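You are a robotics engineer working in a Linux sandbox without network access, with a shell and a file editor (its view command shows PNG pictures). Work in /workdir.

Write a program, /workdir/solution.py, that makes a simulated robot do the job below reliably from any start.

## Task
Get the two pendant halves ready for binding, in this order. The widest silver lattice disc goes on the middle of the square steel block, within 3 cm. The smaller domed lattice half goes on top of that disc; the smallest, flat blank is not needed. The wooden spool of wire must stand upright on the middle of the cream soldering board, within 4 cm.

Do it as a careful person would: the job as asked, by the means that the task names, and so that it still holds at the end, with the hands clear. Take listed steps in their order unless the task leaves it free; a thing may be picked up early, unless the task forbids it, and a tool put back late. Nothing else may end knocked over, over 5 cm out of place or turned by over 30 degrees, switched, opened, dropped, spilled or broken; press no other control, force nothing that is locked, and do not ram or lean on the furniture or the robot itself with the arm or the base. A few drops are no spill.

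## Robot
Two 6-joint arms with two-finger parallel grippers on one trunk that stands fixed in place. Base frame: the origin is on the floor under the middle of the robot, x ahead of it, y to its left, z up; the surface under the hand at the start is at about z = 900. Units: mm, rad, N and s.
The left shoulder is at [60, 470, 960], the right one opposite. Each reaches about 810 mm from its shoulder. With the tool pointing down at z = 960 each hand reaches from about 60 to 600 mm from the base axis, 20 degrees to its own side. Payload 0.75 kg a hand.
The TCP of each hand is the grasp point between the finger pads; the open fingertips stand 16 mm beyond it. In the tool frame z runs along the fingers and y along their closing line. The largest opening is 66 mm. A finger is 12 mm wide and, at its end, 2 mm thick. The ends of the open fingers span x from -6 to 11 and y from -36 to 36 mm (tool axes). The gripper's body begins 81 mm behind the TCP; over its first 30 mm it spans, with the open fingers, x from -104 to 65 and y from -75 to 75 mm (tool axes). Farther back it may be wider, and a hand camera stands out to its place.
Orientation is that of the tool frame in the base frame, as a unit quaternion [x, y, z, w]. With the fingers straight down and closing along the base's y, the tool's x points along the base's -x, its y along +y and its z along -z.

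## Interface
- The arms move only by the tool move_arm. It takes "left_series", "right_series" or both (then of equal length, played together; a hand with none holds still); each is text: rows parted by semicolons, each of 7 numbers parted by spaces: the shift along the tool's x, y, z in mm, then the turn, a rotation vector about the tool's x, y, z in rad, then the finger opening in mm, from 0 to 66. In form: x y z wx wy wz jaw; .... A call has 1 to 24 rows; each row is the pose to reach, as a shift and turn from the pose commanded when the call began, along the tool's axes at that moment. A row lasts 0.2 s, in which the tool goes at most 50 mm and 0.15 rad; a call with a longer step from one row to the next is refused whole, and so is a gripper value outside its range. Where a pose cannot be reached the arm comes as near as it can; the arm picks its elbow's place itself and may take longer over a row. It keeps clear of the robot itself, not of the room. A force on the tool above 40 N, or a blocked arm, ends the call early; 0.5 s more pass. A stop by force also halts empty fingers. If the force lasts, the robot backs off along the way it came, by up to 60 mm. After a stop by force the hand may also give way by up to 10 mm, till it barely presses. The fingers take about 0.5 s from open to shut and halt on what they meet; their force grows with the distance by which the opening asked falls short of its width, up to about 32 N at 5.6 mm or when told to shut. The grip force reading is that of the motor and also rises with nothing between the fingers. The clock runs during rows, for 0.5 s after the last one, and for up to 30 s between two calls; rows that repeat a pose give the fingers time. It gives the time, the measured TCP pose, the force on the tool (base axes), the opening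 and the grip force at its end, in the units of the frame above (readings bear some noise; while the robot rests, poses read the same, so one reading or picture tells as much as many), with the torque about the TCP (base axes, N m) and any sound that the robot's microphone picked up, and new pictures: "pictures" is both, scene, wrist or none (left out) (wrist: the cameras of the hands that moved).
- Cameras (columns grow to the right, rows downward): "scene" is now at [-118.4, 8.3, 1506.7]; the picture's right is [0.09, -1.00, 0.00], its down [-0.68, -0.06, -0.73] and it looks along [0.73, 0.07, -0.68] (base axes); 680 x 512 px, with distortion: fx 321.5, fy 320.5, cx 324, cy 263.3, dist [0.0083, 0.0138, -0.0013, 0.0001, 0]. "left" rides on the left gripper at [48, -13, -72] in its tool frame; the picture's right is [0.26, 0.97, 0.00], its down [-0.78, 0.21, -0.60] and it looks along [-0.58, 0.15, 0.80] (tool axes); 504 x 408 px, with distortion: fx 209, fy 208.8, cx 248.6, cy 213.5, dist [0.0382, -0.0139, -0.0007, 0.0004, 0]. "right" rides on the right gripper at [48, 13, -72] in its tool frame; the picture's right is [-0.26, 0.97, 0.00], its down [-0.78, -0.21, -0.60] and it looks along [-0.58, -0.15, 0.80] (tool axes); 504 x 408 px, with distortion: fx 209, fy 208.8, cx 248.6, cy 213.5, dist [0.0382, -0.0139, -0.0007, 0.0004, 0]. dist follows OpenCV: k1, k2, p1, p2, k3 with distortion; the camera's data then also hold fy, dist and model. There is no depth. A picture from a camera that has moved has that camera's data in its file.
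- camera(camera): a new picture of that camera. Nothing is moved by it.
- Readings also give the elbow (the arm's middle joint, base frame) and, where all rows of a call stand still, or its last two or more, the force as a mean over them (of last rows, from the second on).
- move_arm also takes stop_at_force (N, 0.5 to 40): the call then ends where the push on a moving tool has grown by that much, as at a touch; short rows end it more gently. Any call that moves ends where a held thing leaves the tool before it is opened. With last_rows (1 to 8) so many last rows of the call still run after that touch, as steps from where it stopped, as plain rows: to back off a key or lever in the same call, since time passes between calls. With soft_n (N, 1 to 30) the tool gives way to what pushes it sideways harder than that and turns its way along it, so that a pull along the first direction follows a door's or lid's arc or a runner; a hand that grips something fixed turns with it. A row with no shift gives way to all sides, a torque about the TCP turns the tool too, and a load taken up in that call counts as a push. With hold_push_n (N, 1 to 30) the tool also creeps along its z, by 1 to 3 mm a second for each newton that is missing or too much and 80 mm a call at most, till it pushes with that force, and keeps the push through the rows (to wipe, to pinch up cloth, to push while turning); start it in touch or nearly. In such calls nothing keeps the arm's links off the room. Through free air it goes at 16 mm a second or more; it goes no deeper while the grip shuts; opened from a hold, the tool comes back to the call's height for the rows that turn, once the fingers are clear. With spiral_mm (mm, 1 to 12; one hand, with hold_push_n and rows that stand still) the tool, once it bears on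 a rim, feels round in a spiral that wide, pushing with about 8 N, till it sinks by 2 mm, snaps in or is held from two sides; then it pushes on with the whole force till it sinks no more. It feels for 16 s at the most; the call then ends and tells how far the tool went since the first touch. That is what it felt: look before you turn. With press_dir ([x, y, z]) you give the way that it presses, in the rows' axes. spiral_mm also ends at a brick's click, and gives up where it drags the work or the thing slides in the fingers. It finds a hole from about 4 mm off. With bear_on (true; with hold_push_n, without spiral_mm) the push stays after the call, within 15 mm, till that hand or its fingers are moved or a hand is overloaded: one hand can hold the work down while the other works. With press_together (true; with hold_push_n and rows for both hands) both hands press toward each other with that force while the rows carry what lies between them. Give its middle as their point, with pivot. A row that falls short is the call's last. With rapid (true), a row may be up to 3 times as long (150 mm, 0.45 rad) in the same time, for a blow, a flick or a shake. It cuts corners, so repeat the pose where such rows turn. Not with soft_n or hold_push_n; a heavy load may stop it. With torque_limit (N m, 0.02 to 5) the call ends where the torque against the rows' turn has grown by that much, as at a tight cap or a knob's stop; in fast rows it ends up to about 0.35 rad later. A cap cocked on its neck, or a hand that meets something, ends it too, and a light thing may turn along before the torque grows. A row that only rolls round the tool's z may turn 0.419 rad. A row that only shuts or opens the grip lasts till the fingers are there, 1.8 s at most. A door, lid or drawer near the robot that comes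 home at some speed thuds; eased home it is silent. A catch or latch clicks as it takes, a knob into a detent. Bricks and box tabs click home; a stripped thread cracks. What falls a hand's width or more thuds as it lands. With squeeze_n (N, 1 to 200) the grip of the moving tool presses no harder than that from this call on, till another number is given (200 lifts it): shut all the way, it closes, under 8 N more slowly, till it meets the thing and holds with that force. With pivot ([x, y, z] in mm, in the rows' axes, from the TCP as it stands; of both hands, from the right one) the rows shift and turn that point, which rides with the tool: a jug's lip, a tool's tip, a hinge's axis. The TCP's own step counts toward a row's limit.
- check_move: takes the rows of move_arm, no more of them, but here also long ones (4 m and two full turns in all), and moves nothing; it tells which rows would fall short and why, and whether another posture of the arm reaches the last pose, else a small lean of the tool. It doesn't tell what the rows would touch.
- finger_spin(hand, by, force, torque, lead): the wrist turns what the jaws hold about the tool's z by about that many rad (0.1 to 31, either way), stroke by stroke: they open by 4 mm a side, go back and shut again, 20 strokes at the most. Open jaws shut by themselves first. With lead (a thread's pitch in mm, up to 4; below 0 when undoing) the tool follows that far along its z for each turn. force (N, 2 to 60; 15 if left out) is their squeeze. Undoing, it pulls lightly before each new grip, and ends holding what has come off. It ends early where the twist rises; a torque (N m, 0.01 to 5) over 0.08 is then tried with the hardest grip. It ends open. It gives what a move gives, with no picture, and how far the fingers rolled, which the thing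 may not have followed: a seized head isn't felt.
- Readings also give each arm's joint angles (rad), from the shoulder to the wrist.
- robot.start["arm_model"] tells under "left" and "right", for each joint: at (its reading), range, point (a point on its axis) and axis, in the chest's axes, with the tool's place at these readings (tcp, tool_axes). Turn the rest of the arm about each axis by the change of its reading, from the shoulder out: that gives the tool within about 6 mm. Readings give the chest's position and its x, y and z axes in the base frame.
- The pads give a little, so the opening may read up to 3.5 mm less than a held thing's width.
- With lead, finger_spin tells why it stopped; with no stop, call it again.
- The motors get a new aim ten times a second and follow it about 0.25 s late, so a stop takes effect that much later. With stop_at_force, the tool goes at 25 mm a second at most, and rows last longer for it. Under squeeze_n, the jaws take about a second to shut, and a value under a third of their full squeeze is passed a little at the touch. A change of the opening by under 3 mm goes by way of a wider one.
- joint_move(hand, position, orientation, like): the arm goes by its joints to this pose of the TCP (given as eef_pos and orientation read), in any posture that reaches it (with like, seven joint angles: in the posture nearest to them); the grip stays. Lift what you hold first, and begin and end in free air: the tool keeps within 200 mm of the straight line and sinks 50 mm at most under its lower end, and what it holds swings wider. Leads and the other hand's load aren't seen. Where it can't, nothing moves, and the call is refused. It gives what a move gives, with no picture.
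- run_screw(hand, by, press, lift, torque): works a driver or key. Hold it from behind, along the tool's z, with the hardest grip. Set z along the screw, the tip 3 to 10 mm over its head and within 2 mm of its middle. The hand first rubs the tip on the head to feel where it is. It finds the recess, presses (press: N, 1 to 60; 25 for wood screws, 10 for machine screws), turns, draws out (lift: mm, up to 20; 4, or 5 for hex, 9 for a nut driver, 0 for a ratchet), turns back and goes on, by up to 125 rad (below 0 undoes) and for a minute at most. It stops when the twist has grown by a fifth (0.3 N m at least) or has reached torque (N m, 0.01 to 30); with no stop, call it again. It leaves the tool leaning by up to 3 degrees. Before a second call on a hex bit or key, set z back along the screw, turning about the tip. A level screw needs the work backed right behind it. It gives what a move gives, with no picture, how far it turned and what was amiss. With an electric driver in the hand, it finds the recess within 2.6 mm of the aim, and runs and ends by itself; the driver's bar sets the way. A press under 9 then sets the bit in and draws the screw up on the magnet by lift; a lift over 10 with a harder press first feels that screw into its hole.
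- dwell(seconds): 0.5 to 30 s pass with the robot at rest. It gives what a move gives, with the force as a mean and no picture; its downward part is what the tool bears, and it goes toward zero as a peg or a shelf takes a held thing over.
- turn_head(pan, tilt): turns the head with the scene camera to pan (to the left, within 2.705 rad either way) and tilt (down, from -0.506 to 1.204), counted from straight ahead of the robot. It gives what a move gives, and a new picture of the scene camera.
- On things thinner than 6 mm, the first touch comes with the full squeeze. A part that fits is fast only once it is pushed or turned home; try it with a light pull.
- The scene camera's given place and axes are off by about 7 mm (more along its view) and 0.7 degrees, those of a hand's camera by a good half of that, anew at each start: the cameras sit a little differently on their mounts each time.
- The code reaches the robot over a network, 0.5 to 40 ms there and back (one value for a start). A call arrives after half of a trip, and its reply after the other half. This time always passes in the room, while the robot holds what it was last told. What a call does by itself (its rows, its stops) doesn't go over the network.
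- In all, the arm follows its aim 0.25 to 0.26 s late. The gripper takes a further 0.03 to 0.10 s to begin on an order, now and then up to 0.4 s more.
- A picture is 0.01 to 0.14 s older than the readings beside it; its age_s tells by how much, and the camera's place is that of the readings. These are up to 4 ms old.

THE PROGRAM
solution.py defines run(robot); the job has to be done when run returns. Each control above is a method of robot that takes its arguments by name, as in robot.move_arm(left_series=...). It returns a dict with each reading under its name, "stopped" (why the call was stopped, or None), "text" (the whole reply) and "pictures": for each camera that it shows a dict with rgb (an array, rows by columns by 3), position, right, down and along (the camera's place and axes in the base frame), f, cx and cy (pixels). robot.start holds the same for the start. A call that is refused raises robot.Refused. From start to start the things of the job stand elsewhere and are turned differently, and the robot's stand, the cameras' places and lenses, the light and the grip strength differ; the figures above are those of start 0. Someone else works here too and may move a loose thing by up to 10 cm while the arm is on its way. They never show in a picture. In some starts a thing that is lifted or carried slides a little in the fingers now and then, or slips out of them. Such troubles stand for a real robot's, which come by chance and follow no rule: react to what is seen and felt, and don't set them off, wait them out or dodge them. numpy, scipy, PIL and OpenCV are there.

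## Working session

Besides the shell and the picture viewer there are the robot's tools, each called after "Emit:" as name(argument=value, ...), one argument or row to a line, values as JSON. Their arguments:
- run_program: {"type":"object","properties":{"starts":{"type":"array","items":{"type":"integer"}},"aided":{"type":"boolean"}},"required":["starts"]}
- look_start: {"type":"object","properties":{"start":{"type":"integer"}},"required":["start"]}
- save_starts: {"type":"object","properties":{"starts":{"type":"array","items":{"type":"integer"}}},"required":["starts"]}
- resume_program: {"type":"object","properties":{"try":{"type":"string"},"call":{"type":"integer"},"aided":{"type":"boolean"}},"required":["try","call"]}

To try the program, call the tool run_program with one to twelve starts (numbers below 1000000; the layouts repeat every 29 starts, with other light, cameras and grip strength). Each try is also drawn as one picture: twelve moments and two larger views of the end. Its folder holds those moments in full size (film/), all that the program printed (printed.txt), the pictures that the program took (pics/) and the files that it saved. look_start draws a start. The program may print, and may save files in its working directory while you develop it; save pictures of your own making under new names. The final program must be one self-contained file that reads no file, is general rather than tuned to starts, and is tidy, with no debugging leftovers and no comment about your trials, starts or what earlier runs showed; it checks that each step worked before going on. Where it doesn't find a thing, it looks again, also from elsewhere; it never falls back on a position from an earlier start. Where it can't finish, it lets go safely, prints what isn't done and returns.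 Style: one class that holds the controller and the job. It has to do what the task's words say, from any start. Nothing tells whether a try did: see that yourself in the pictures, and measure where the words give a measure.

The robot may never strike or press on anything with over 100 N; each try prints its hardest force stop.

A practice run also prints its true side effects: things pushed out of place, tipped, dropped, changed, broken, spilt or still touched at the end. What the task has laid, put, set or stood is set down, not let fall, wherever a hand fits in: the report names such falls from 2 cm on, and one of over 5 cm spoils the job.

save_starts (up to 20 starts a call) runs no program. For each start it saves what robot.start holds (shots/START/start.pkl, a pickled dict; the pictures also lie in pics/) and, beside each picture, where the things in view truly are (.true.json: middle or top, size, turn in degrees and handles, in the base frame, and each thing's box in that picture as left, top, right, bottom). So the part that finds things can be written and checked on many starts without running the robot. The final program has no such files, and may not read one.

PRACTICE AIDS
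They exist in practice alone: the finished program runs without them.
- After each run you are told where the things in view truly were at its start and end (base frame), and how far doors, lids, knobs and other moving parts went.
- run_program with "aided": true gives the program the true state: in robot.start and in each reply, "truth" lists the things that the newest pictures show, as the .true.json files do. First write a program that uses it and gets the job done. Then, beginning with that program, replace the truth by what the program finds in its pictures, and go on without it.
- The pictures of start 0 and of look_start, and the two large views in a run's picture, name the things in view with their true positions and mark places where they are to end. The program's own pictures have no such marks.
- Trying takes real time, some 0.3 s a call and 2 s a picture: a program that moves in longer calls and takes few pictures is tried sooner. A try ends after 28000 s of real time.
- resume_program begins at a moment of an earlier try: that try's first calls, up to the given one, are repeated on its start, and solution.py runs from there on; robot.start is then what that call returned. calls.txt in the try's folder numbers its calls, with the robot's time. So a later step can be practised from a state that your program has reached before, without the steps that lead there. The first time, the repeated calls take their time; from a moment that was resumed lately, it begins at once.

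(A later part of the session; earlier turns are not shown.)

```bash
cd /workdir; mkdir -p v; cat > mont.py <<'E'
import pickle,sys,cv2,numpy as np
def load(s): return pickle.load(open(f'shots/{s}/start.pkl','rb'))
if __name__=='__main__':
    s=0
    st=load(0)
    im=st['pictures']['scene']['rgb'][150:400,100:560,::-1]
    cv2.imwrite('v/a.png',cv2.resize(im,None,fx=3,fy=3,interpolation=cv2.INTER_CUBIC))
    im=st['pictures']['left']['rgb'][:,:,::-1]
    cv2.imwrite('v/b.png',cv2.resize(im,None,fx=2.5,fy=2.5,interpolation=cv2.INTER_CUBIC))
    ims=[load(s)['pictures']['scene']['rgb'][:,:,::-1] for s in range(1,7)]
    cv2.imwrite('v/c.png',np.vstack([np.hstack(ims[i:i+2]) for i in range(0,6,2)]))
E
python3 mont.py
```

```text
(no output)
```

View /workdir/v/a.png

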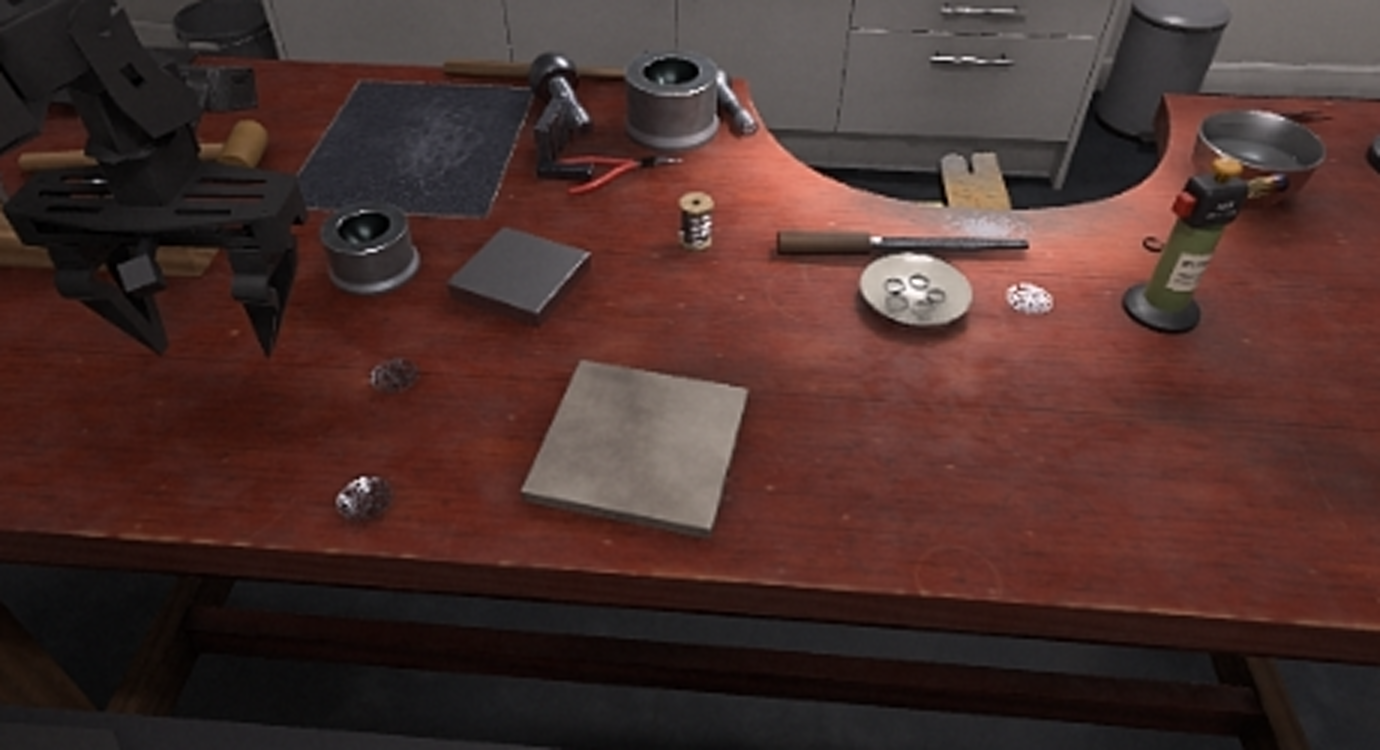

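View /workdir/v/b.png

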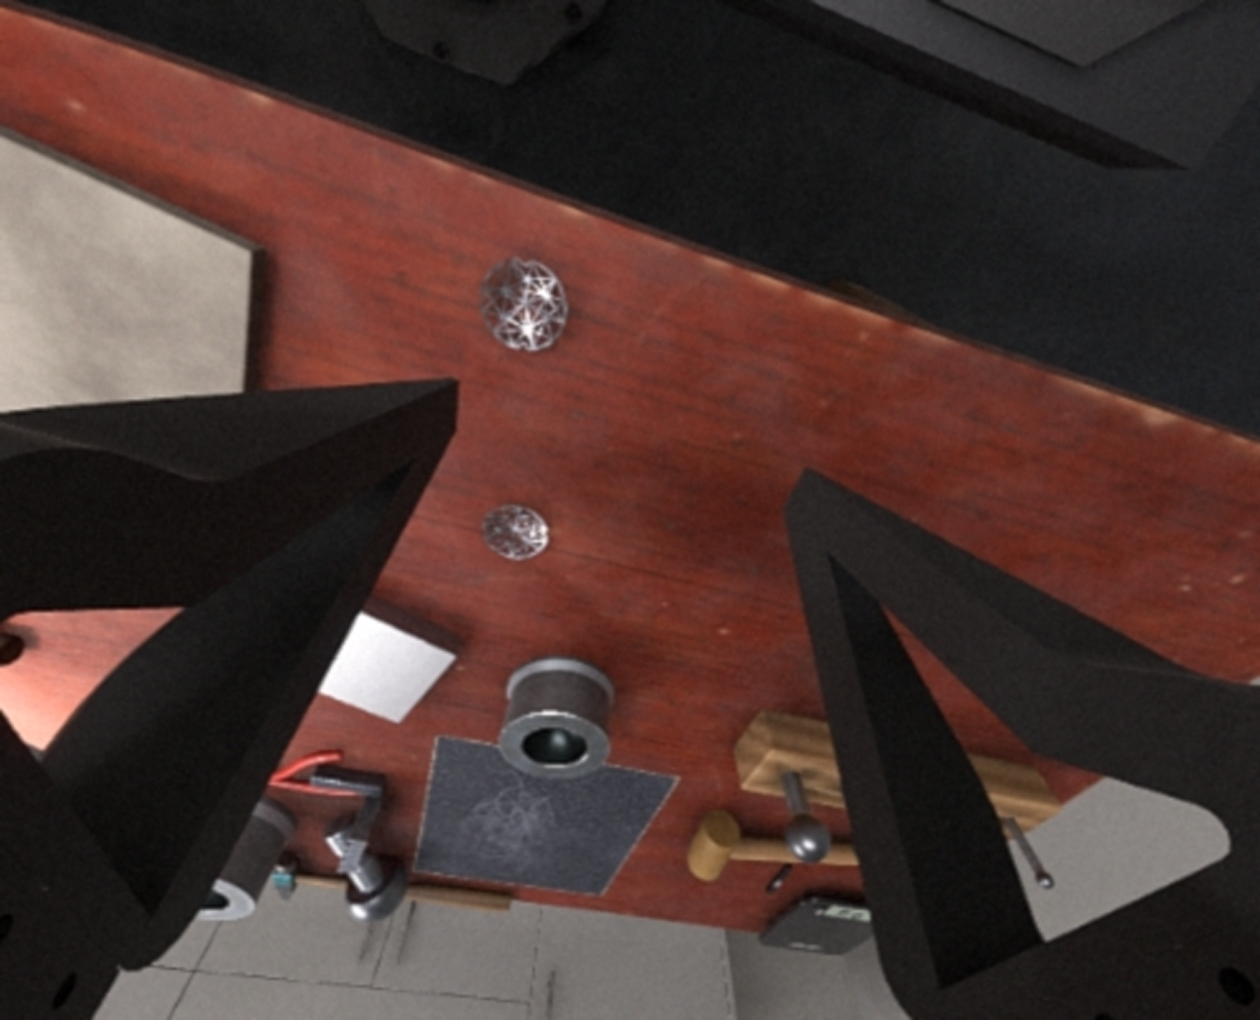

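View /workdir/v/c.png

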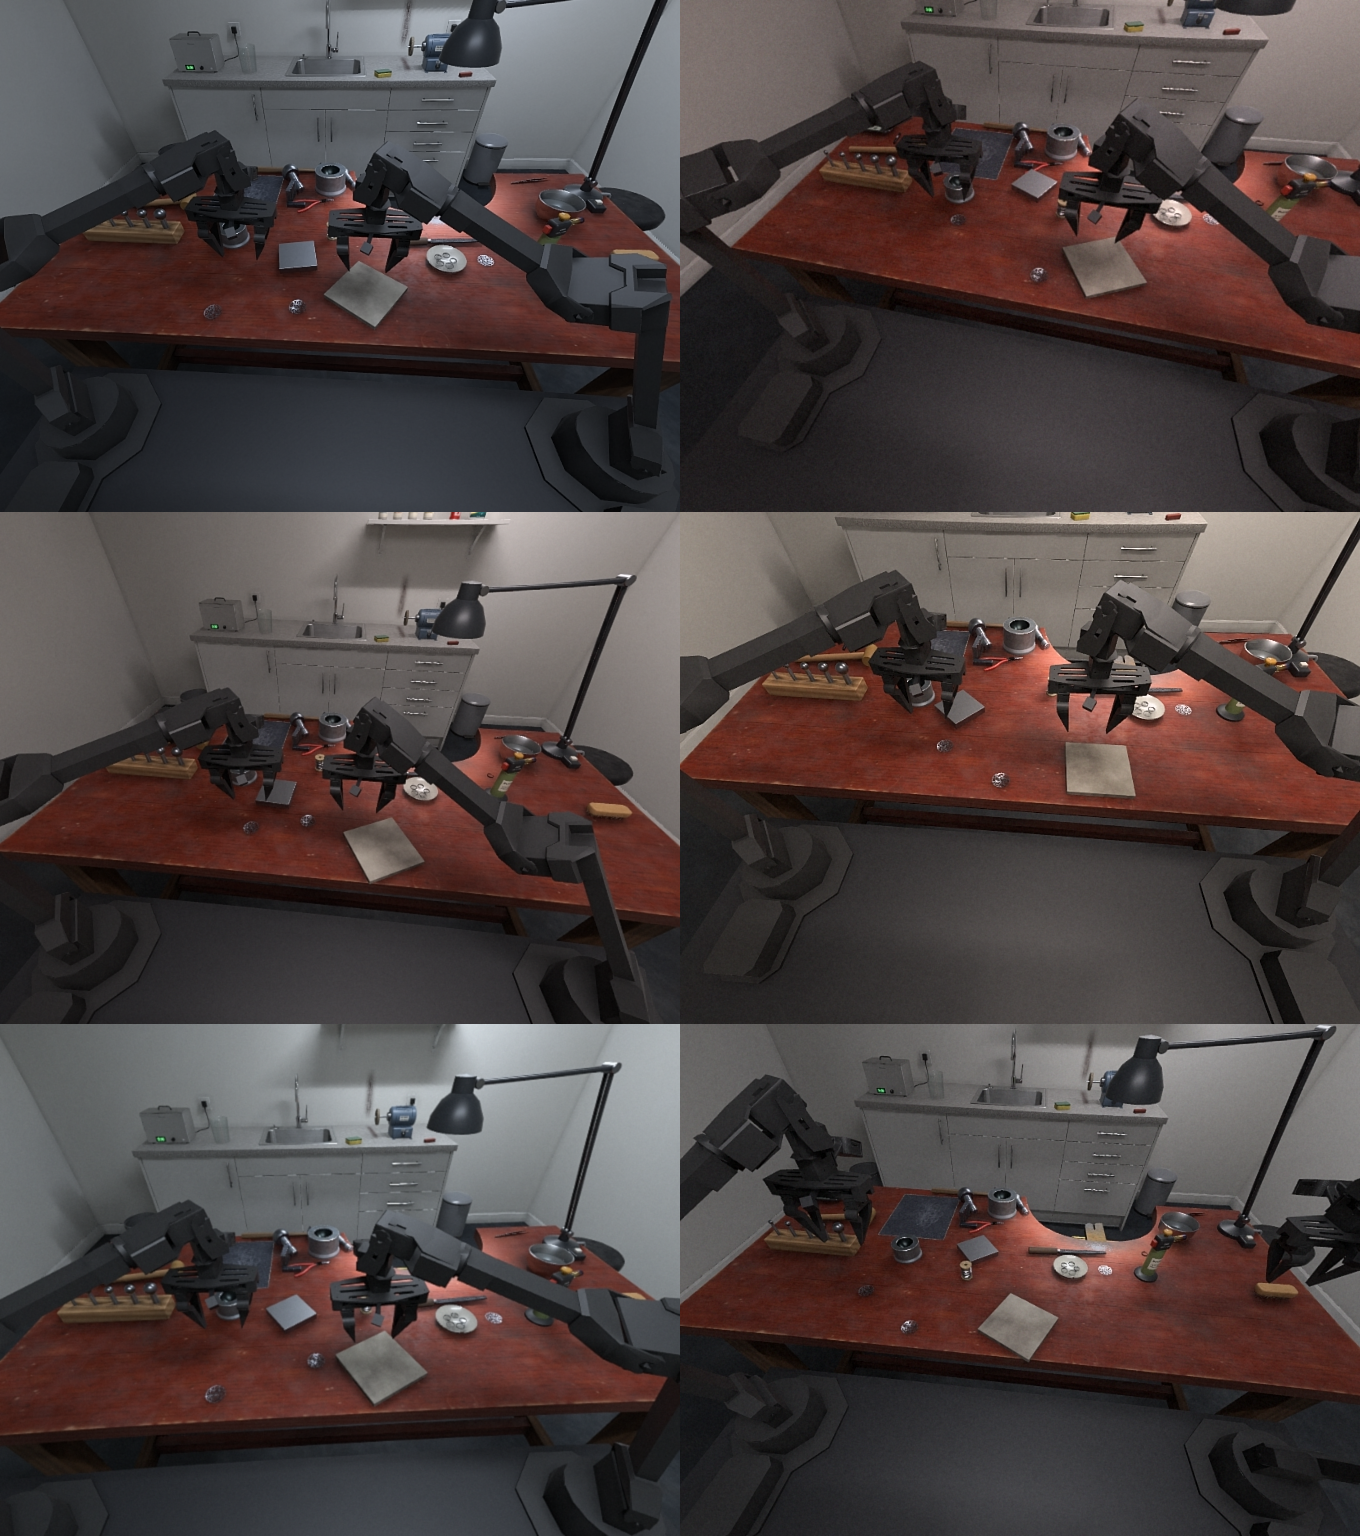

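```bash
cd /workdir; cat > geo.py <<'E'
import numpy as np, cv2, pickle, json
from scipy.spatial.transform import Rotation as Rot
def load(s): return pickle.load(open(f'shots/{s}/start.pkl','rb'))
def truth(s,c=None):
    d={}
    for cc in ([c] if c else ['left','right','scene']):
        for th in json.load(open(f'shots/{s}/pics/000_{cc}.true.json'))['things']:
            if 'centre' in th and 'size' in th: d[th['name']]=th
    return d
def KD(p): return np.array([[p['f'],0,p['cx']],[0,p.get('fy',p['f']),p['cy']],[0,0,1.]]), np.array(p.get('dist',np.zeros(5)),float)
def RC(p): return np.array([p['right'],p['down'],p['along']],float), np.array(p['position'],float)
def proj(p,X,R=None,C=None):
    K,D=KD(p); R0,C0=RC(p)
    R=R0 if R is None else R; C=C0 if C is None else C
    Xc=(np.atleast_2d(X)-C)@R.T
    return cv2.projectPoints(Xc.reshape(-1,1,3),np.zeros(3),np.zeros(3),K,D)[0].reshape(-1,2)
E
cat > t1.py <<'E'
from geo import *
from scipy.optimize import least_squares
np.set_printoptions(precision=1,suppress=True,linewidth=200)
for s in range(0,14):
    st=load(s)
    for c in ['scene','left','right']:
        p=st['pictures'][c]; t=truth(s,c)
        X=[];u=[]
        for k,v in t.items():
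            if 'box' in v and ('pendant' in k or 'spool' in k or 'die' in k or 'dish' in k or 'ring' in k):
                b=v['box']; X.append(v['centre']); u.append([(b[0]+b[2])/2,(b[1]+b[3])/2])
        if len(X)<2: continue
        X=np.array(X);u=np.array(u)
        R0,C0=RC(p)
        f=lambda w:(proj(p,X,R0@Rot.from_rotvec(w).as_matrix().T)-u).ravel()
        r=least_squares(f,np.zeros(3),loss='soft_l1')
        print(s,c,len(X),np.degrees(r.x),np.abs(r.fun).max().round(1),p['f'],p['cx'],p['cy'],p['rgb'].shape, p['position'] if c=='scene' else '')
E
python3 t1.py; cat shots/0/pics/000_left.true.json
```

```text
0 scene 5 [-0.4 -0.1 -0. ] 2.0 321.5 324.0 263.3 (512, 680, 3) [-118.4    8.3 1506.7]
0 left 4 [-5.3  0.   7.5] 10.3 209.0 248.6 213.5 (408, 504, 3) 
1 scene 7 [ 0.8 -0.7 -0.4] 2.4 311.8 324.0 263.3 (512, 680, 3) [-120.9    5.6 1501.9]
1 left 4 [ 1.3 -0.4  0.5] 34.3 209.0 248.6 213.5 (408, 504, 3) 
1 right 4 [1.6 1.3 0.8] 11.1 209.0 248.6 213.5 (408, 504, 3) 
2 scene 7 [ 1.  -0.3  0.3] 2.9 303.0 324.0 263.3 (512, 680, 3) [-128.8   17.6 1493.1]
2 left 4 [-1.8  0.5 -1.9] 77.0 209.0 248.6 213.5 (408, 504, 3) 
2 right 5 [-0.3 -3.1 -4. ] 13.8 209.0 248.6 213.5 (408, 504, 3) 
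3 scene 6 [-0.9  0.3 -0.2] 6.5 284.3 324.0 263.3 (512, 680, 3) [-116.1    8.2 1511.1]
3 left 5 [-2.6  0.2  2.4] 61.1 209.0 248.6 213.5 (408, 504, 3) 
3 right 7 [ 0.  -0.7 -1. ] 25.7 209.0 248.6 213.5 (408, 504, 3) 
4 scene 7 [ 0.8 -0.  -0.3] 2.3 310.7 324.0 263.3 (512, 680, 3) [-129.1    7.4 1490.6]
4 left 4 [  2.8   0.8 -10.5] 79.9 209.0 248.6 213.5 (408, 504, 3) 
4 right 5 [-2.9  0.9 -1.9] 18.6 209.0 248.6 213.5 (408, 504, 3) 
5 scene 7 [ 0.5 -0.9 -0.3] 4.1 320.4 324.0 263.3 (512, 680, 3) [-115.4   -4.7 1511.9]
5 left 4 [-0.4  1.8 -2.7] 72.1 209.0 248.6 213.5 (408, 504, 3) 
5 right 6 [ 0.1 -1.6  2.8] 17.6 209.0 248.6 213.5 (408, 504, 3) 
6 scene 6 [-1.4 -0.4  0.7] 2.6 290.4 324.0 263.3 (512, 680, 3) [-121.5    7.7 1501.3]
6 left 4 [-3.5  2.9  1.8] 8.0 209.0 248.6 213.5 (408, 504, 3) 
6 right 2 [-2.  -0.1 -3.9] 31.7 209.0 248.6 213.5 (408, 504, 3) 
7 scene 6 [-0.5 -0.2  0.7] 2.1 351.8 324.0 263.3 (512, 680, 3) [-121.9    4.9 1500.2]
7 left 5 [-2.1  1.5  0.2] 53.4 209.0 248.6 213.5 (408, 504, 3) 
7 right 5 [-0.   1.4 -0.3] 9.3 209.0 248.6 213.5 (408, 504, 3) 
8 scene 5 [ 0.2 -0.1  0.8] 0.5 289.4 324.0 263.3 (512, 680, 3) [-115.6   10.9 1512.7]
8 left 4 [-3.4 -1.4  1.3] 17.1 209.0 248.6 213.5 (408, 504, 3) 
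9 scene 6 [-0.  -0.6 -0.3] 2.0 265.6 324.0 263.3 (512, 680, 3) [-128.3   -8.6 1491.7]
9 left 3 [-1.4  1.  -1.3] 18.0 209.0 248.6 213.5 (408, 504, 3) 
9 right 5 [2.  0.8 2.6] 10.7 209.0 248.6 213.5 (408, 504, 3) 
10 scene 7 [-0.6  0.6  0.4] 3.6 323.2 324.0 263.3 (512, 680, 3) [-127.4   23.4 1496.9]
10 left 4 [ 1.8 -2.  -4.1] 76.2 209.0 248.6 213.5 (408, 504, 3) 
10 right 5 [ 0.5 -3.3 -2. ] 13.1 209.0 248.6 213.5 (408, 504, 3) 
11 scene 7 [ 0.7  0.2 -0.4] 4.5 327.4 324.0 263.3 (512, 680, 3) [-122.3    7.3 1500. ]
11 left 5 [ 1.2  0.3 -5.6] 75.2 209.0 248.6 213.5 (408, 504, 3) 
11 right 6 [-1.6  1.1  2.4] 19.3 209.0 248.6 213.5 (408, 504, 3) 
12 scene 5 [-2.7 -1.1  2. ] 3.2 287.9 324.0 263.3 (512, 680, 3) [-112.8    7.9 1509.9]
12 left 5 [-0.5  0.1 -2.8] 42.0 209.0 248.6 213.5 (408, 504, 3) 
12 right 3 [ 2.1 -1.5  0.6] 6.5 209.0 248.6 213.5 (408, 504, 3) 
13 scene 8 [-0.8 -0.3 -0.2] 1.8 269.7 324.0 263.3 (512, 680, 3) [-138.5   23.2 1484.1]
13 left 4 [-3.   0.8  6.5] 17.9 209.0 248.6 213.5 (408, 504, 3) 
13 right 6 [-1.7  0.9 -0.3] 9.6 209.0 248.6 213.5 (408, 504, 3) 
{"time_s": 0.0, "things": [{"name": "part-formed pendant half", "centre": [461.0, 305.0, 902.0], "size": [41.0, 41.0, 5.0], "yaw": 46.0, "tilt": 0, "foot_top_z": [900.0, 905.0], "box": [193, 202, 219, 223]}, {"name": "steel bench block", "top": [600.0, 221.0, 920.0], "size": [80.0, 80.0], "yaw": 63.0}, {"name": "finished pendant half", "centre": [325.0, 286.0, 904.0], "size": [41.0, 41.0, 8.0], "yaw": 131.0, "tilt": 0, "foot_top_z": [900.0, 908.0], "box": [192, 103, 227, 140]}, {"name": "binding wire spool", "centre": [679.0, 56.0, 925.0], "size": [33.0, 33.0, 50.0], "yaw": -179.0, "tilt": 0, "foot_top_z": [900.0, 950.0]}, {"name": "soldering board", "top": [400.0, 82.0, 914.0], "size": [120.0, 120.0], "yaw":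 -11.0}, {"name": "soldering board", "centre": [400.0, 82.0, 907.0], "size": [150.0, 150.0, 14.0], "yaw": -9.0, "tilt": 0, "foot_top_z": [900.0, 914.0], "box": [-20, 40, 108, 165]}, {"name": "gas knob", "centre": [610.0, -387.0, 1056.0], "handles": [[610.0, -387.0, 1058.0]], "moves": "turns", "axis": [0.0, 0.0, 1.0], "pivot": [610.0, -387.0, 1045.0], "now": 0.0, "shut_open": [0.0, 90.0]}, {"name": "spark button", "centre": [601.0, -361.0, 1025.0], "handles": [[599.0, -357.0, 1025.0]], "moves": "slides", "axis": [0.34, -0.94, 0.0], "now": -0.0, "shut_open": [0.0, 5.0]}, {"name": "medium doming die", "centre": [610.0, 370.0, 926.0], "size": [87.0, 87.0, 52.0], "yaw": -90.0, "tilt": 0, "foot_top_z": [900.0, 952.0], "box": [199, 262, 245, 311]}, {"name": "steel bench block", "centre": [600.0, 221.0, 910.0], "size": [100.0, 100.0, 20.0], "yaw": 69.0, "tilt": 0, "foot_top_z": [900.0, 920.0], "box": [127, 237, 185, 289]}, {"name": "butane torch", "centre": [616.0, -403.0, 972.0], "size": [102.0, 68.0, 145.0], "yaw": -70.0, "tilt": 0, "foot_top_z": [900.0, 1045.0]}, {"name": "medium ball punch", "centre": [610.0, 566.0, 955.0], "size": [32.0, 32.0, 94.0], "yaw": -90.0, "tilt": 180, "foot_top_z": [908.0, 1002.0], "box": [312, 308, 332, 346]}, {"name": "nail brush", "centre": [562.0, -700.0, 917.0], "size": [95.0, 36.0, 34.0], "yaw": -90.0, "tilt": 0, "foot_top_z": [900.0, 934.0]}]}
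```

```bash
cd /workdir; cat > base_exp.py <<'E'
import numpy as np, pickle, time
from scipy.spatial.transform import Rotation as Rot
np.set_printoptions(precision=1,suppress=True,linewidth=200)
DOWN=np.diag([-1.,1.,-1.])
def ori(yaw=0.,lean=0.,roll=0.):
    return (Rot.from_euler('z',yaw)*Rot.from_euler('y',-lean)*Rot.from_euler('x',roll)).as_matrix()@DOWN
class X:
    def __init__(s,robot):
        s.r=robot; s.last=robot.start; s.log=[('start',None,robot.start)]
        s.cmd={h:s.meas(h) for h in ('left','right')}; s.jaw={'left':66.,'right':66.}
        s.T={}; s.upd(robot.start)
    def upd(s,r):
        s.last=r if 'left_eef_pos' in r else s.last
        t=r.get('truth')
        if t:
            for th in (t['things'] if isinstance(t,dict) else t):
                if 'centre' in th: s.T[th['name']]=th
    def meas(s,h): return np.array(s.last[h+'_eef_pos'],float),Rot.from_quat(s.last[h+'_orientation']).as_matrix()
    def rec(s,tag,r):
        s.upd(r); s.log.append((tag,dict(s.cmd),r)); return r
    def go(s,h,p=None,R=None,jaw=None,step=30.,hold=0,tag='',**kw):
        p0,R0=s.cmd[h]; p=p0 if p is None else np.array(p,float); R=R0 if R is None else R
        if jaw is not None: s.jaw[h]=jaw
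        d=R0.T@(p-p0); w=Rot.from_matrix(R0.T@R).as_rotvec()
        n=int(max(1,np.ceil(np.linalg.norm(d)/step),np.ceil(np.linalg.norm(w)/0.12)))
        n=min(n,24-hold)
        fr=list(np.arange(1,n+1)/n)+[1.]*hold
        rows='; '.join(' '.join('%.4f'%v for v in [*(d*f),*(w*f),s.jaw[h]]) for f in fr)
        r=s.r.move_arm(**{h+'_series':rows},**kw)
        s.cmd[h]=(p,R); s.rec(tag,r)
        pm,Rm=s.meas(h)
        print(len(s.log)-1,tag,h,'t',r['time'],'cmd',p,'err',pm-p,'rot',np.degrees(Rot.from_matrix(Rm@R.T).as_rotvec()),'F',r[h+'_force'],r[h+'_torque'],'gap',r[h+'_finger_gap'],r[h+'_grip_force'],r['stopped'])
        if r['stopped']: print(r['text'])
        return r
    def save(s):
        pickle.dump(s.log,open('log.pkl','wb'))
E
cat base_exp.py > solution.py; cat >> solution.py <<'E'
def run(robot):
    x=X(robot)
    try:
        print(robot.start.get('truth'))
        print([a for a in dir(robot) if not a.startswith('_')])
        h='left'
        x.go(h,[280,560,1160],ori(),tag='park',pictures='both')
        r=x.rec('head',robot.turn_head(pan=0.15,tilt=0.82)); print(r['text'])
        for name in ['part-formed pendant half','finished pendant half']:
            c=np.array(x.T[name]['centre'])
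            for z in (1060,1000,960,935):
                r=x.go(h,[c[0],c[1],z],ori(),tag=name+str(z),pictures='wrist')
            print(r['text'])
            x.go(h,[c[0],c[1],960],ori(),tag='up',pictures='both')
            x.go(h,[c[0],c[1],960],ori(-0.8),tag='yaw',pictures='wrist')
            x.go(h,[c[0],c[1],1000],ori(),tag='up')
        x.go(h,[400,400,1000],ori(),tag='free')
        for j in (50,40,20,0,66): x.go(h,jaw=j,tag='jaw%d'%j,hold=2,pictures='wrist')
        x.go(h,[400,400,945],ori(),tag='low',pictures='wrist')
        for z in range(940,900,-3):
            r=x.go(h,[400,400,z],ori(),tag='down',pictures='wrist' if z%2==0 else 'none')
            if r['stopped'] or abs(r['left_force'][2])>20: break
        x.go(h,[400,400,960],ori(),tag='up')
        r=x.go(h,[400,400,900],ori(),step=4,tag='touch',stop_at_force=6,pictures='wrist')
        x.cmd[h]=(x.meas(h)[0],x.cmd[h][1])
        r=x.go(h,tag='still',hold=2)
        x.go(h,[400,400,960],ori(),tag='up')
        x.go(h,[400,400,1060],ori(),tag='up')
        for name in ['steel bench block','soldering board']:
            c=np.array(x.T[name]['centre'])
            for z in (1060,1000,1060):
                r=x.go(h,[c[0],c[1],z],ori(-0.5),tag=name+str(z),pictures='wrist')
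        c=np.array(x.T['binding wire spool']['centre'])
        x.go(h,[c[0]-60,c[1]+40,1060],ori(-0.6,0.6),tag='spool',pictures='both')
    finally:
        x.save()
E
```

```text
(no output)
```

Emit:
run_program(
  starts=[0],
  aided=true,
)

```text
start 0: the program ran to its end; ended at 57 s after 47 calls; force stops 0; side effects: none; picture: runs/003_start0/film.png
truly, at the start (base frame, mm): part-formed pendant half middle [461.0, 305.0, 902.0], turned 46.0 degrees; steel bench block top [600.0, 221.0, 920.0], turned 63.0 degrees; finished pendant half middle [325.0, 286.0, 904.0], turned 131.0 degrees; binding wire spool middle [679.0, 56.0, 925.0], turned -179.0 degrees; soldering board top [400.0, 82.0, 914.0], turned -11.0 degrees; soldering board middle [400.0, 82.0, 907.0], turned -9.0 degrees; gas knob middle [610.0, -387.0, 1056.0], turned to 0.0 degrees (shut 0.0, open 90.0); spark button middle [601.0, -361.0, 1025.0], slid to -0.0 (shut 0.0, open 5.0); medium doming die middle [610.0, 370.0, 926.0], turned -90.0 degrees; steel bench block middle [600.0, 221.0, 910.0], turned 69.0 degrees; butane torch middle [616.0, -403.0, 972.0], turned -70.0 degrees; medium ball punch middle [610.0, 566.0, 955.0], turned -90.0 degrees; nail brush middle [562.0, -700.0, 917.0], turned -90.0 degrees
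truly, at the end (base frame, mm): part-formed pendant half middle [461.0, 305.0, 902.0], turned 46.0 degrees; steel bench block top [600.0, 221.0, 920.0], turned 63.0 degrees; finished pendant half middle [325.0, 286.0, 904.0], turned 131.0 degrees; binding wire spool middle [679.0, 56.0, 925.0], turned -179.0 degrees; soldering board top [400.0, 82.0, 914.0], turned -11.0 degrees; steel bench block middle [600.0, 221.0, 910.0], turned 69.0 degrees; soldering board middle [400.0, 82.0, 907.0], turned -9.0 degrees; medium doming die middle [610.0, 370.0, 926.0], turned -90.0 degrees; chain-nose pliers handle middle [786.0, 155.0, 904.0], turned to 0.0 degrees (shut 0.0, open 28.0); blued steel bar middle [786.0, 209.0, 907.0], turned 89.0 degrees; chain-nose pliers middle [814.0, 154.0, 905.0], turned -76.0 degrees; swage block middle [832.0, 229.0, 926.0], turned 173.0 degrees; hand file middle [680.0, -152.0, 911.0], turned -86.0 degrees; silver ring middle [593.0, -140.0, 906.0], turned -90.0 degrees; silver ring middle [617.0, -140.0, 906.0], turned -90.0 degrees; gas knob middle [610.0, -387.0, 1056.0], turned to 0.0 degrees (shut 0.0, open 90.0)
truly, parts that move: gas knob turns from 0 (shut) to 90 (open) degrees: 0 at the start, 0 to 0 on the way, 0 at the end; spark button slides from 0 (shut) to 5 (open) mm: -0 at the start, -0 to -0 on the way, -0 at the end; chain-nose pliers handle turns from 0 (shut) to 28 (open) degrees: 0 at the start, 0 to 0 on the way, 0 at the end
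 43.0
left_eef_pos: [400.7, 398.9, 948.6]
left_orientation: [0.0, 1.0, -0.001, -0.005]
left_force: [1.7, 0.3, -1.3]
left_torque: [0.02, -0.49, -0.04]
left_finger_gap: 66.1
left_grip_force: 0.1
left_joint angles: [0.202, 0.038, 0.0, 1.906, 0.003, 1.21, 0.201]
left_elbow: [129.0, 455.9, 1258.2]
right_eef_pos: [300.2, -470.5, 1158.7]
right_orientation: [0.002, 1.0, -0.001, -0.004]
right_force: [-0.4, 0.6, -0.5]
right_torque: [-0.01, 0.0, -0.02]
right_finger_gap: 66.1
right_grip_force: 0.1
right_joint angles: [-0.002, -0.335, 0.0, 1.583, -0.002, 1.902, 0.002]
right_elbow: [17.1, -469.9, 1263.2]
left joints allow a turn about the tool's z of: [3.142, -2.793]
chest position: [-0.1, -0.1, 960.0]
chest axes: [[1.0, 0.0, 0.0], [0.0, 1.0, 0.0], [0.0, 0.0, 1.0]]
head pan, tilt: [0.148, 0.82]
stopped in row 4 (left hand): the force on the tool changed by as much as was asked; the commanded pose now lies on the row's line, as far along as the tool got
38 still left t 44.2 cmd [400.7 398.9 948.6] err [-0.1  0.2 -1. ] rot [-0.1  0.6  0. ] F [9.7, -0.1, 2.8] [0.02, 0.38, -0.02] gap 66.1 0.2 None
39 up left t 44.9 cmd [400. 400. 960.] err [ -2.4  -0.2 -10. ] rot [0.1 1.5 0. ] F [0.3, -1.5, -8.7] [-0.13, -0.4, 0.05] gap 66.1 0.1 None
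40 up left t 46.2 cmd [ 400.  400. 1060.] err [-0.6 -1.  -7.4] rot [ 0.   1.4 -0.1] F [0.4, -0.4, -8.2] [-0.14, -0.34, -0.01] gap 66.1 0.1 None
41 steel bench block1060 left t 48.3 cmd [ 600.  221. 1060.] err [-54.5  52.1   3. ] rot [-0.1  0.1  8. ] F [-8.8, 3.1, -1.3] [-0.05, 0.02, -0.03] gap 66.1 0.1 None
42 steel bench block1000 left t 49.4 cmd [ 600.  221. 1000.] err [-53.1  50.3 -16.3] rot [0.9 2.  7.9] F [31.2, -11.4, 6.9] [0.08, 0.39, 0.04] gap 66.1 0.0 None
43 steel bench block1060 left t 50.5 cmd [ 600.  221. 1060.] err [-55.   51.    3.2] rot [-0.1  0.   7.9] F [-13.5, 6.6, -5.8] [-0.16, -0.24, -0.02] gap 66.1 0.1 None
44 soldering board1060 left t 52.9 cmd [ 400.   82. 1060.] err [-33.6  21.2 -14.4] rot [1.6 0.9 7.7] F [4.5, -3.5, -3.7] [-0.21, -0.12, -0.05] gap 66.1 0.0 None
45 soldering board1000 left t 54.0 cmd [ 400.   82. 1000.] err [-34.3  22.1 -11.9] rot [1.6 0.9 7.7] F [14.7, -18.0, 4.9] [0.25, 0.31, -0.06] gap 66.1 0.0 None
46 soldering board1060 left t 55.1 cmd [ 400.   82. 1060.] err [-34.5  22.   -5.9] rot [0.8 0.3 7.8] F [-9.0, 11.1, -9.2] [-0.36, -0.22, 0.02] gap 66.1 0.1 None
47 spool left t 57.4 cmd [ 619.   96. 1060.] err [-41.9  53.8  -0.3] rot [0.5 0.7 7.7] F [-20.3, 11.3, -6.9] [0.3, 0.33, 0.06] gap 66.1 0.1 None
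```

```bash
cd /workdir; ls runs/003_start0 runs/003_start0/pics | head -70; grep -v -E '^(right_|left_|chest|time|head)' runs/003_start0/printed.txt | cut -c1-260; cat runs/003_start0/calls.txt | head -5 | cut -c1-300
```

```text
runs/003_start0:
calls.txt
film
film.png
log.pkl
pics
printed.txt
solution.py

runs/003_start0/pics:
000_left.json
000_left.png
000_right.json
000_right.png
000_scene.json
000_scene.png
001_left.json
001_left.png
001_scene.json
001_scene.png
002_scene.json
002_scene.png
003_left.json
003_left.png
004_left.json
004_left.png
005_left.json
005_left.png
006_left.json
006_left.png
008_left.json
008_left.png
008_scene.json
008_scene.png
009_left.json
009_left.png
011_left.json
011_left.png
013_left.json
013_left.png
014_left.json
014_left.png
015_left.json
015_left.png
016_left.json
016_left.png
016_scene.json
016_scene.png
017_left.json
017_left.png
021_left.json
021_left.png
022_left.json
022_left.png
023_left.json
023_left.png
024_left.json
024_left.png
026_left.json
026_left.png
027_left.json
027_left.png
028_left.json
028_left.png
030_left.json
030_left.png
033_left.json
033_left.png
035_left.json
035_left.png
[{'name': 'part-formed pendant half', 'centre': [461.0, 305.0, 902.0], 'size': [41.0, 41.0, 5.0], 'yaw': 46.0, 'tilt': 0, 'foot_top_z': [900.0, 905.0]}, {'name': 'steel bench block', 'top': [600.0, 221.0, 920.0], 'size': [80.0, 80.0], 'yaw': 63.0}, {'name': 'f
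['Refused', 'start']
1 park left t 2.2 cmd [ 280.  560. 1160.] err [-1.4 -1.4 -2.8] rot [-0.2 -0.3 -0.2] F [-8.5, -4.3, -11.9] [0.17, -0.41, 0.07] gap 66.1 0.0 None
3 part-formed pendant half1060 left t 6.0 cmd [ 461.  305. 1060.] err [-0.5  2.3  0.3] rot [ 0.1  0.2 -0.2] F [-15.7, 7.0, -8.5] [-0.06, 0.08, -0.01] gap 66.1 0.1 None
4 part-formed pendant half1000 left t 6.9 cmd [ 461.  305. 1000.] err [1.2 0.  4.9] rot [-0.1 -0.2 -0.2] F [3.5, -0.9, 6.5] [0.18, 0.32, -0.01] gap 66.1 0.1 None
5 part-formed pendant half960 left t 7.9 cmd [461. 305. 960.] err [ 2.2 -0.6  5.8] rot [-0.2 -0.3 -0.1] F [3.2, -1.2, 6.0] [0.27, 0.35, 0.0] gap 66.1 0.0 None
6 part-formed pendant half935 left t 8.6 cmd [461. 305. 935.] err [ 1.3 -0.1  6.4] rot [-0.2 -0.3 -0.1] F [3.6, -0.7, 5.8] [0.2, 0.38, -0.03] gap 66.1 0.0 None
left joints allow a turn about the tool's z of: [3.316, -2.618]
7 up left t 9.3 cmd [461. 305. 960.] err [-0.6  0.4 -8.5] rot [ 0.3  0.9 -0.1] F [-7.6, 3.8, -6.7] [-0.09, -0.39, 0.01] gap 66.1 0.0 None
8 yaw left t 11.3 cmd [461. 305. 960.] err [-0.6  0.3 -6.8] rot [0.3 1.  0.3] F [-7.9, 3.3, -7.2] [-0.09, -0.35, -0.02] gap 66.1 0.1 None
9 up left t 13.2 cmd [ 461.  305. 1000.] err [ -0.1   0.3 -15.9] rot [ 0.6  1.6 -0.5] F [-1.0, -0.5, -8.6] [-0.13, -0.45, 0.02] gap 66.1 0.0 None
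10 finished pendant half1060 left t 14.8 cmd [ 325.  286. 1060.] err [ 5.5 -4.8 -5.9] rot [0.3 0.5 0.1] F [12.7, -6.5, 3.2] [-0.32, -0.38, -0.01] gap 66.1 0.1 None
11 finished pendant half1000 left t 15.7 cmd [ 325.  286. 1000.] err [ 0.2 -2.4  3.2] rot [0.  0.1 0.1] F [6.1, -2.2, 5.6] [0.18, 0.34, 0.02] gap 66.1 0.1 None
12 finished pendant half960 left t 16.6 cmd [325. 286. 960.] err [ 0.7 -2.4  6.6] rot [-0.3 -0.5  0.1] F [0.9, -0.5, 6.9] [0.2, 0.33, 0.04] gap 66.1 0.0 None
13 finished pendant half935 left t 17.4 cmd [325. 286. 935.] err [ 1.3 -2.7  6.4] rot [-0.3 -0.5  0.1] F [1.3, -1.3, 7.6] [0.22, 0.32, 0.07] gap 66.1 0.1 None
left joints allow a turn about the tool's z of: [3.665, -2.443]
14 up left t 18.1 cmd [325. 286. 960.] err [-2.1 -0.4 -9.5] rot [0.8 1.3 0.1] F [0.4, -0.6, -11.1] [-0.24, -0.3, 0.0] gap 66.1 0.0 None
15 yaw left t 20.0 cmd [325. 286. 960.] err [-1.  -0.2 -6.6] rot [0.7 1.  0. ] F [6.4, -5.5, -4.1] [0.0, -0.06, 0.02] gap 66.1 0.0 None
16 up left t 22.0 cmd [ 325.  286. 1000.] err [ 0.1 -0.4 -8.8] rot [ 0.9  1.  -0.2] F [0.0, -0.3, -9.7] [-0.32, -0.35, -0.02] gap 66.1 0.1 None
17 free left t 23.5 cmd [ 400.  400. 1000.] err [-1.9 -1.3 -0.9] rot [-0.1 -0.2 -0.1] F [-14.0, 2.4, -6.0] [-0.04, -0.48, -0.01] gap 66.1 0.1 None
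18 jaw50 left t 24.8 cmd [ 400.  400. 1000.] err [-0.5 -0.4  0. ] rot [-0.3 -0.2 -0.1] F [-12.4, 2.2, -5.3] [0.03, -0.47, 0.04] gap 50.0 0.0 None
19 jaw40 left t 26.1 cmd [ 400.  400. 1000.] err [-0.3 -0.3  0.1] rot [-0.5 -0.2 -0.1] F [-6.3, 0.8, -1.7] [0.05, -0.22, 0.04] gap 39.9 0.1 None
20 jaw20 left t 27.5 cmd [ 400.  400. 1000.] err [-0.3  0.   0.3] rot [-0.5 -0.2 -0.2] F [-8.9, 2.4, -3.6] [-0.17, -0.44, 0.0] gap 19.9 0.0 None
21 jaw0 left t 28.8 cmd [ 400.  400. 1000.] err [-0.2  0.3  0.4] rot [-0.2 -0.1 -0.2] F [-10.4, 3.4, -4.9] [-0.17, -0.39, -0.05] gap 0.0 24.7 None
22 jaw66 left t 31.2 cmd [ 400.  400. 1000.] err [-0.3  0.3  0.3] rot [-0.2 -0.1 -0.1] F [1.7, -0.8, 0.4] [0.1, 0.07, 0.0] gap 66.1 0.1 None
23 low left t 32.1 cmd [400. 400. 945.] err [ 1.  -0.7  5.8] rot [-0.6 -0.5 -0.2] F [1.6, -1.2, 7.3] [0.15, 0.39, 0.03] gap 66.1 0.0 None
24 down left t 32.9 cmd [400. 400. 940.] err [ 1.9 -0.6  4.9] rot [-0.6 -0.5 -0.2] F [1.7, -1.1, 6.9] [0.17, 0.44, -0.02] gap 66.1 0.1 None
25 down left t 33.6 cmd [400. 400. 937.] err [ 1.5 -0.7  4.9] rot [-0.6 -0.5 -0.1] F [2.1, -1.2, 7.1] [0.14, 0.48, -0.03] gap 66.1 0.0 None
26 down left t 34.3 cmd [400. 400. 934.] err [ 1.4 -0.7  4.8] rot [-0.6 -0.5 -0.1] F [2.4, -0.6, 7.7] [0.15, 0.44, -0.05] gap 66.1 0.1 None
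27 down left t 35.0 cmd [400. 400. 931.] err [ 1.7 -0.7  4.8] rot [-0.6 -0.5 -0.2] F [0.6, -1.1, 7.3] [0.14, 0.44, -0.01] gap 66.1 0.1 None
28 down left t 35.8 cmd [400. 400. 928.] err [ 1.5 -0.8  5.2] rot [-0.6 -0.5 -0.2] F [1.2, -0.7, 7.4] [0.21, 0.47, -0.02] gap 66.1 0.0 None
29 down left t 36.5 cmd [400. 400. 925.] err [ 2.2 -1.1  5. ] rot [-0.6 -0.5 -0.2] F [2.0, -0.1, 6.9] [0.15, 0.43, -0.06] gap 66.1 0.1 None
30 down left t 37.2 cmd [400. 400. 922.] err [ 2.  -0.7  4.4] rot [-0.6 -0.5 -0.1] F [2.3, 0.4, 7.2] [0.19, 0.43, -0.07] gap 66.1 0.0 None
31 down left t 38.0 cmd [400. 400. 919.] err [ 1.6 -0.8  4.3] rot [-0.6 -0.5 -0.1] F [2.8, 0.0, 8.0] [0.19, 0.45, -0.05] gap 66.1 0.0 None
32 down left t 38.7 cmd [400. 400. 916.] err [ 2.2 -0.8  4.1] rot [-0.6 -0.5 -0.1] F [2.1, 0.2, 7.4] [0.19, 0.43, -0.03] gap 66.1 0.0 None
33 down left t 39.4 cmd [400. 400. 913.] err [ 1.7 -0.8  4.4] rot [-0.5 -0.6 -0.1] F [2.7, 1.8, 6.8] [0.01, 0.5, -0.02] gap 66.1 0.1 None
34 down left t 40.1 cmd [400. 400. 910.] err [ 2.4 -1.1  6.7] rot [-0.3 -0.7  0.1] F [1.8, 0.6, 14.1] [0.33, 0.66, 0.06] gap 66.1 0.0 None
35 down left t 40.9 cmd [400. 400. 907.] err [ 2.6 -1.   9.5] rot [-0.3 -0.9  0.2] F [4.2, -0.6, 22.2] [0.67, 0.82, 0.13] gap 66.1 0.1 None
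36 up left t 41.8 cmd [400. 400. 960.] err [ -1.6  -0.2 -11.7] rot [0.1 1.4 0. ] F [0.9, 0.3, -9.2] [-0.05, -0.37, 0.0] gap 66.1 0.0 None
37 touch left t 43.0 cmd [400. 400. 900.] err [ 0.7 -1.1 48.6] rot [-0.1  0.6  0. ] F [1.7, 0.3, -1.3] [0.02, -0.49, -0.04] gap 66.1 0.1 stopped in row 4 (left hand): the force on the tool changed by as much as was asked; the commanded pose now lies on the row
left joints allow a turn about the tool's z of: [3.142, -2.793]
stopped in row 4 (left hand): the force on the tool changed by as much as was asked; the commanded pose now lies on the row's line, as far along as the tool got
38 still left t 44.2 cmd [400.7 398.9 948.6] err [-0.1  0.2 -1. ] rot [-0.1  0.6  0. ] F [9.7, -0.1, 2.8] [0.02, 0.38, -0.02] gap 66.1 0.2 None
39 up left t 44.9 cmd [400. 400. 960.] err [ -2.4  -0.2 -10. ] rot [0.1 1.5 0. ] F [0.3, -1.5, -8.7] [-0.13, -0.4, 0.05] gap 66.1 0.1 None
40 up left t 46.2 cmd [ 400.  400. 1060.] err [-0.6 -1.  -7.4] rot [ 0.   1.4 -0.1] F [0.4, -0.4, -8.2] [-0.14, -0.34, -0.01] gap 66.1 0.1 None
41 steel bench block1060 left t 48.3 cmd [ 600.  221. 1060.] err [-54.5  52.1   3. ] rot [-0.1  0.1  8. ] F [-8.8, 3.1, -1.3] [-0.05, 0.02, -0.03] gap 66.1 0.1 None
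42 steel bench block1000 left t 49.4 cmd [ 600.  221. 1000.] err [-53.1  50.3 -16.3] rot [0.9 2.  7.9] F [31.2, -11.4, 6.9] [0.08, 0.39, 0.04] gap 66.1 0.0 None
43 steel bench block1060 left t 50.5 cmd [ 600.  221. 1060.] err [-55.   51.    3.2] rot [-0.1  0.   7.9] F [-13.5, 6.6, -5.8] [-0.16, -0.24, -0.02] gap 66.1 0.1 None
44 soldering board1060 left t 52.9 cmd [ 400.   82. 1060.] err [-33.6  21.2 -14.4] rot [1.6 0.9 7.7] F [4.5, -3.5, -3.7] [-0.21, -0.12, -0.05] gap 66.1 0.0 None
45 soldering board1000 left t 54.0 cmd [ 400.   82. 1000.] err [-34.3  22.1 -11.9] rot [1.6 0.9 7.7] F [14.7, -18.0, 4.9] [0.25, 0.31, -0.06] gap 66.1 0.0 None
46 soldering board1060 left t 55.1 cmd [ 400.   82. 1060.] err [-34.5  22.   -5.9] rot [0.8 0.3 7.8] F [-9.0, 11.1, -9.2] [-0.36, -0.22, 0.02] gap 66.1 0.1 None
47 spool left t 57.4 cmd [ 619.   96. 1060.] err [-41.9  53.8  -0.3] rot [0.5 0.7 7.7] F [-20.3, 11.3, -6.9] [0.3, 0.33, 0.06] gap 66.1 0.1 None
1 2.2 s move_arm
2 3.3 s turn_head
3 6.0 s move_arm
4 6.9 s move_arm
5 7.9 s move_arm
```

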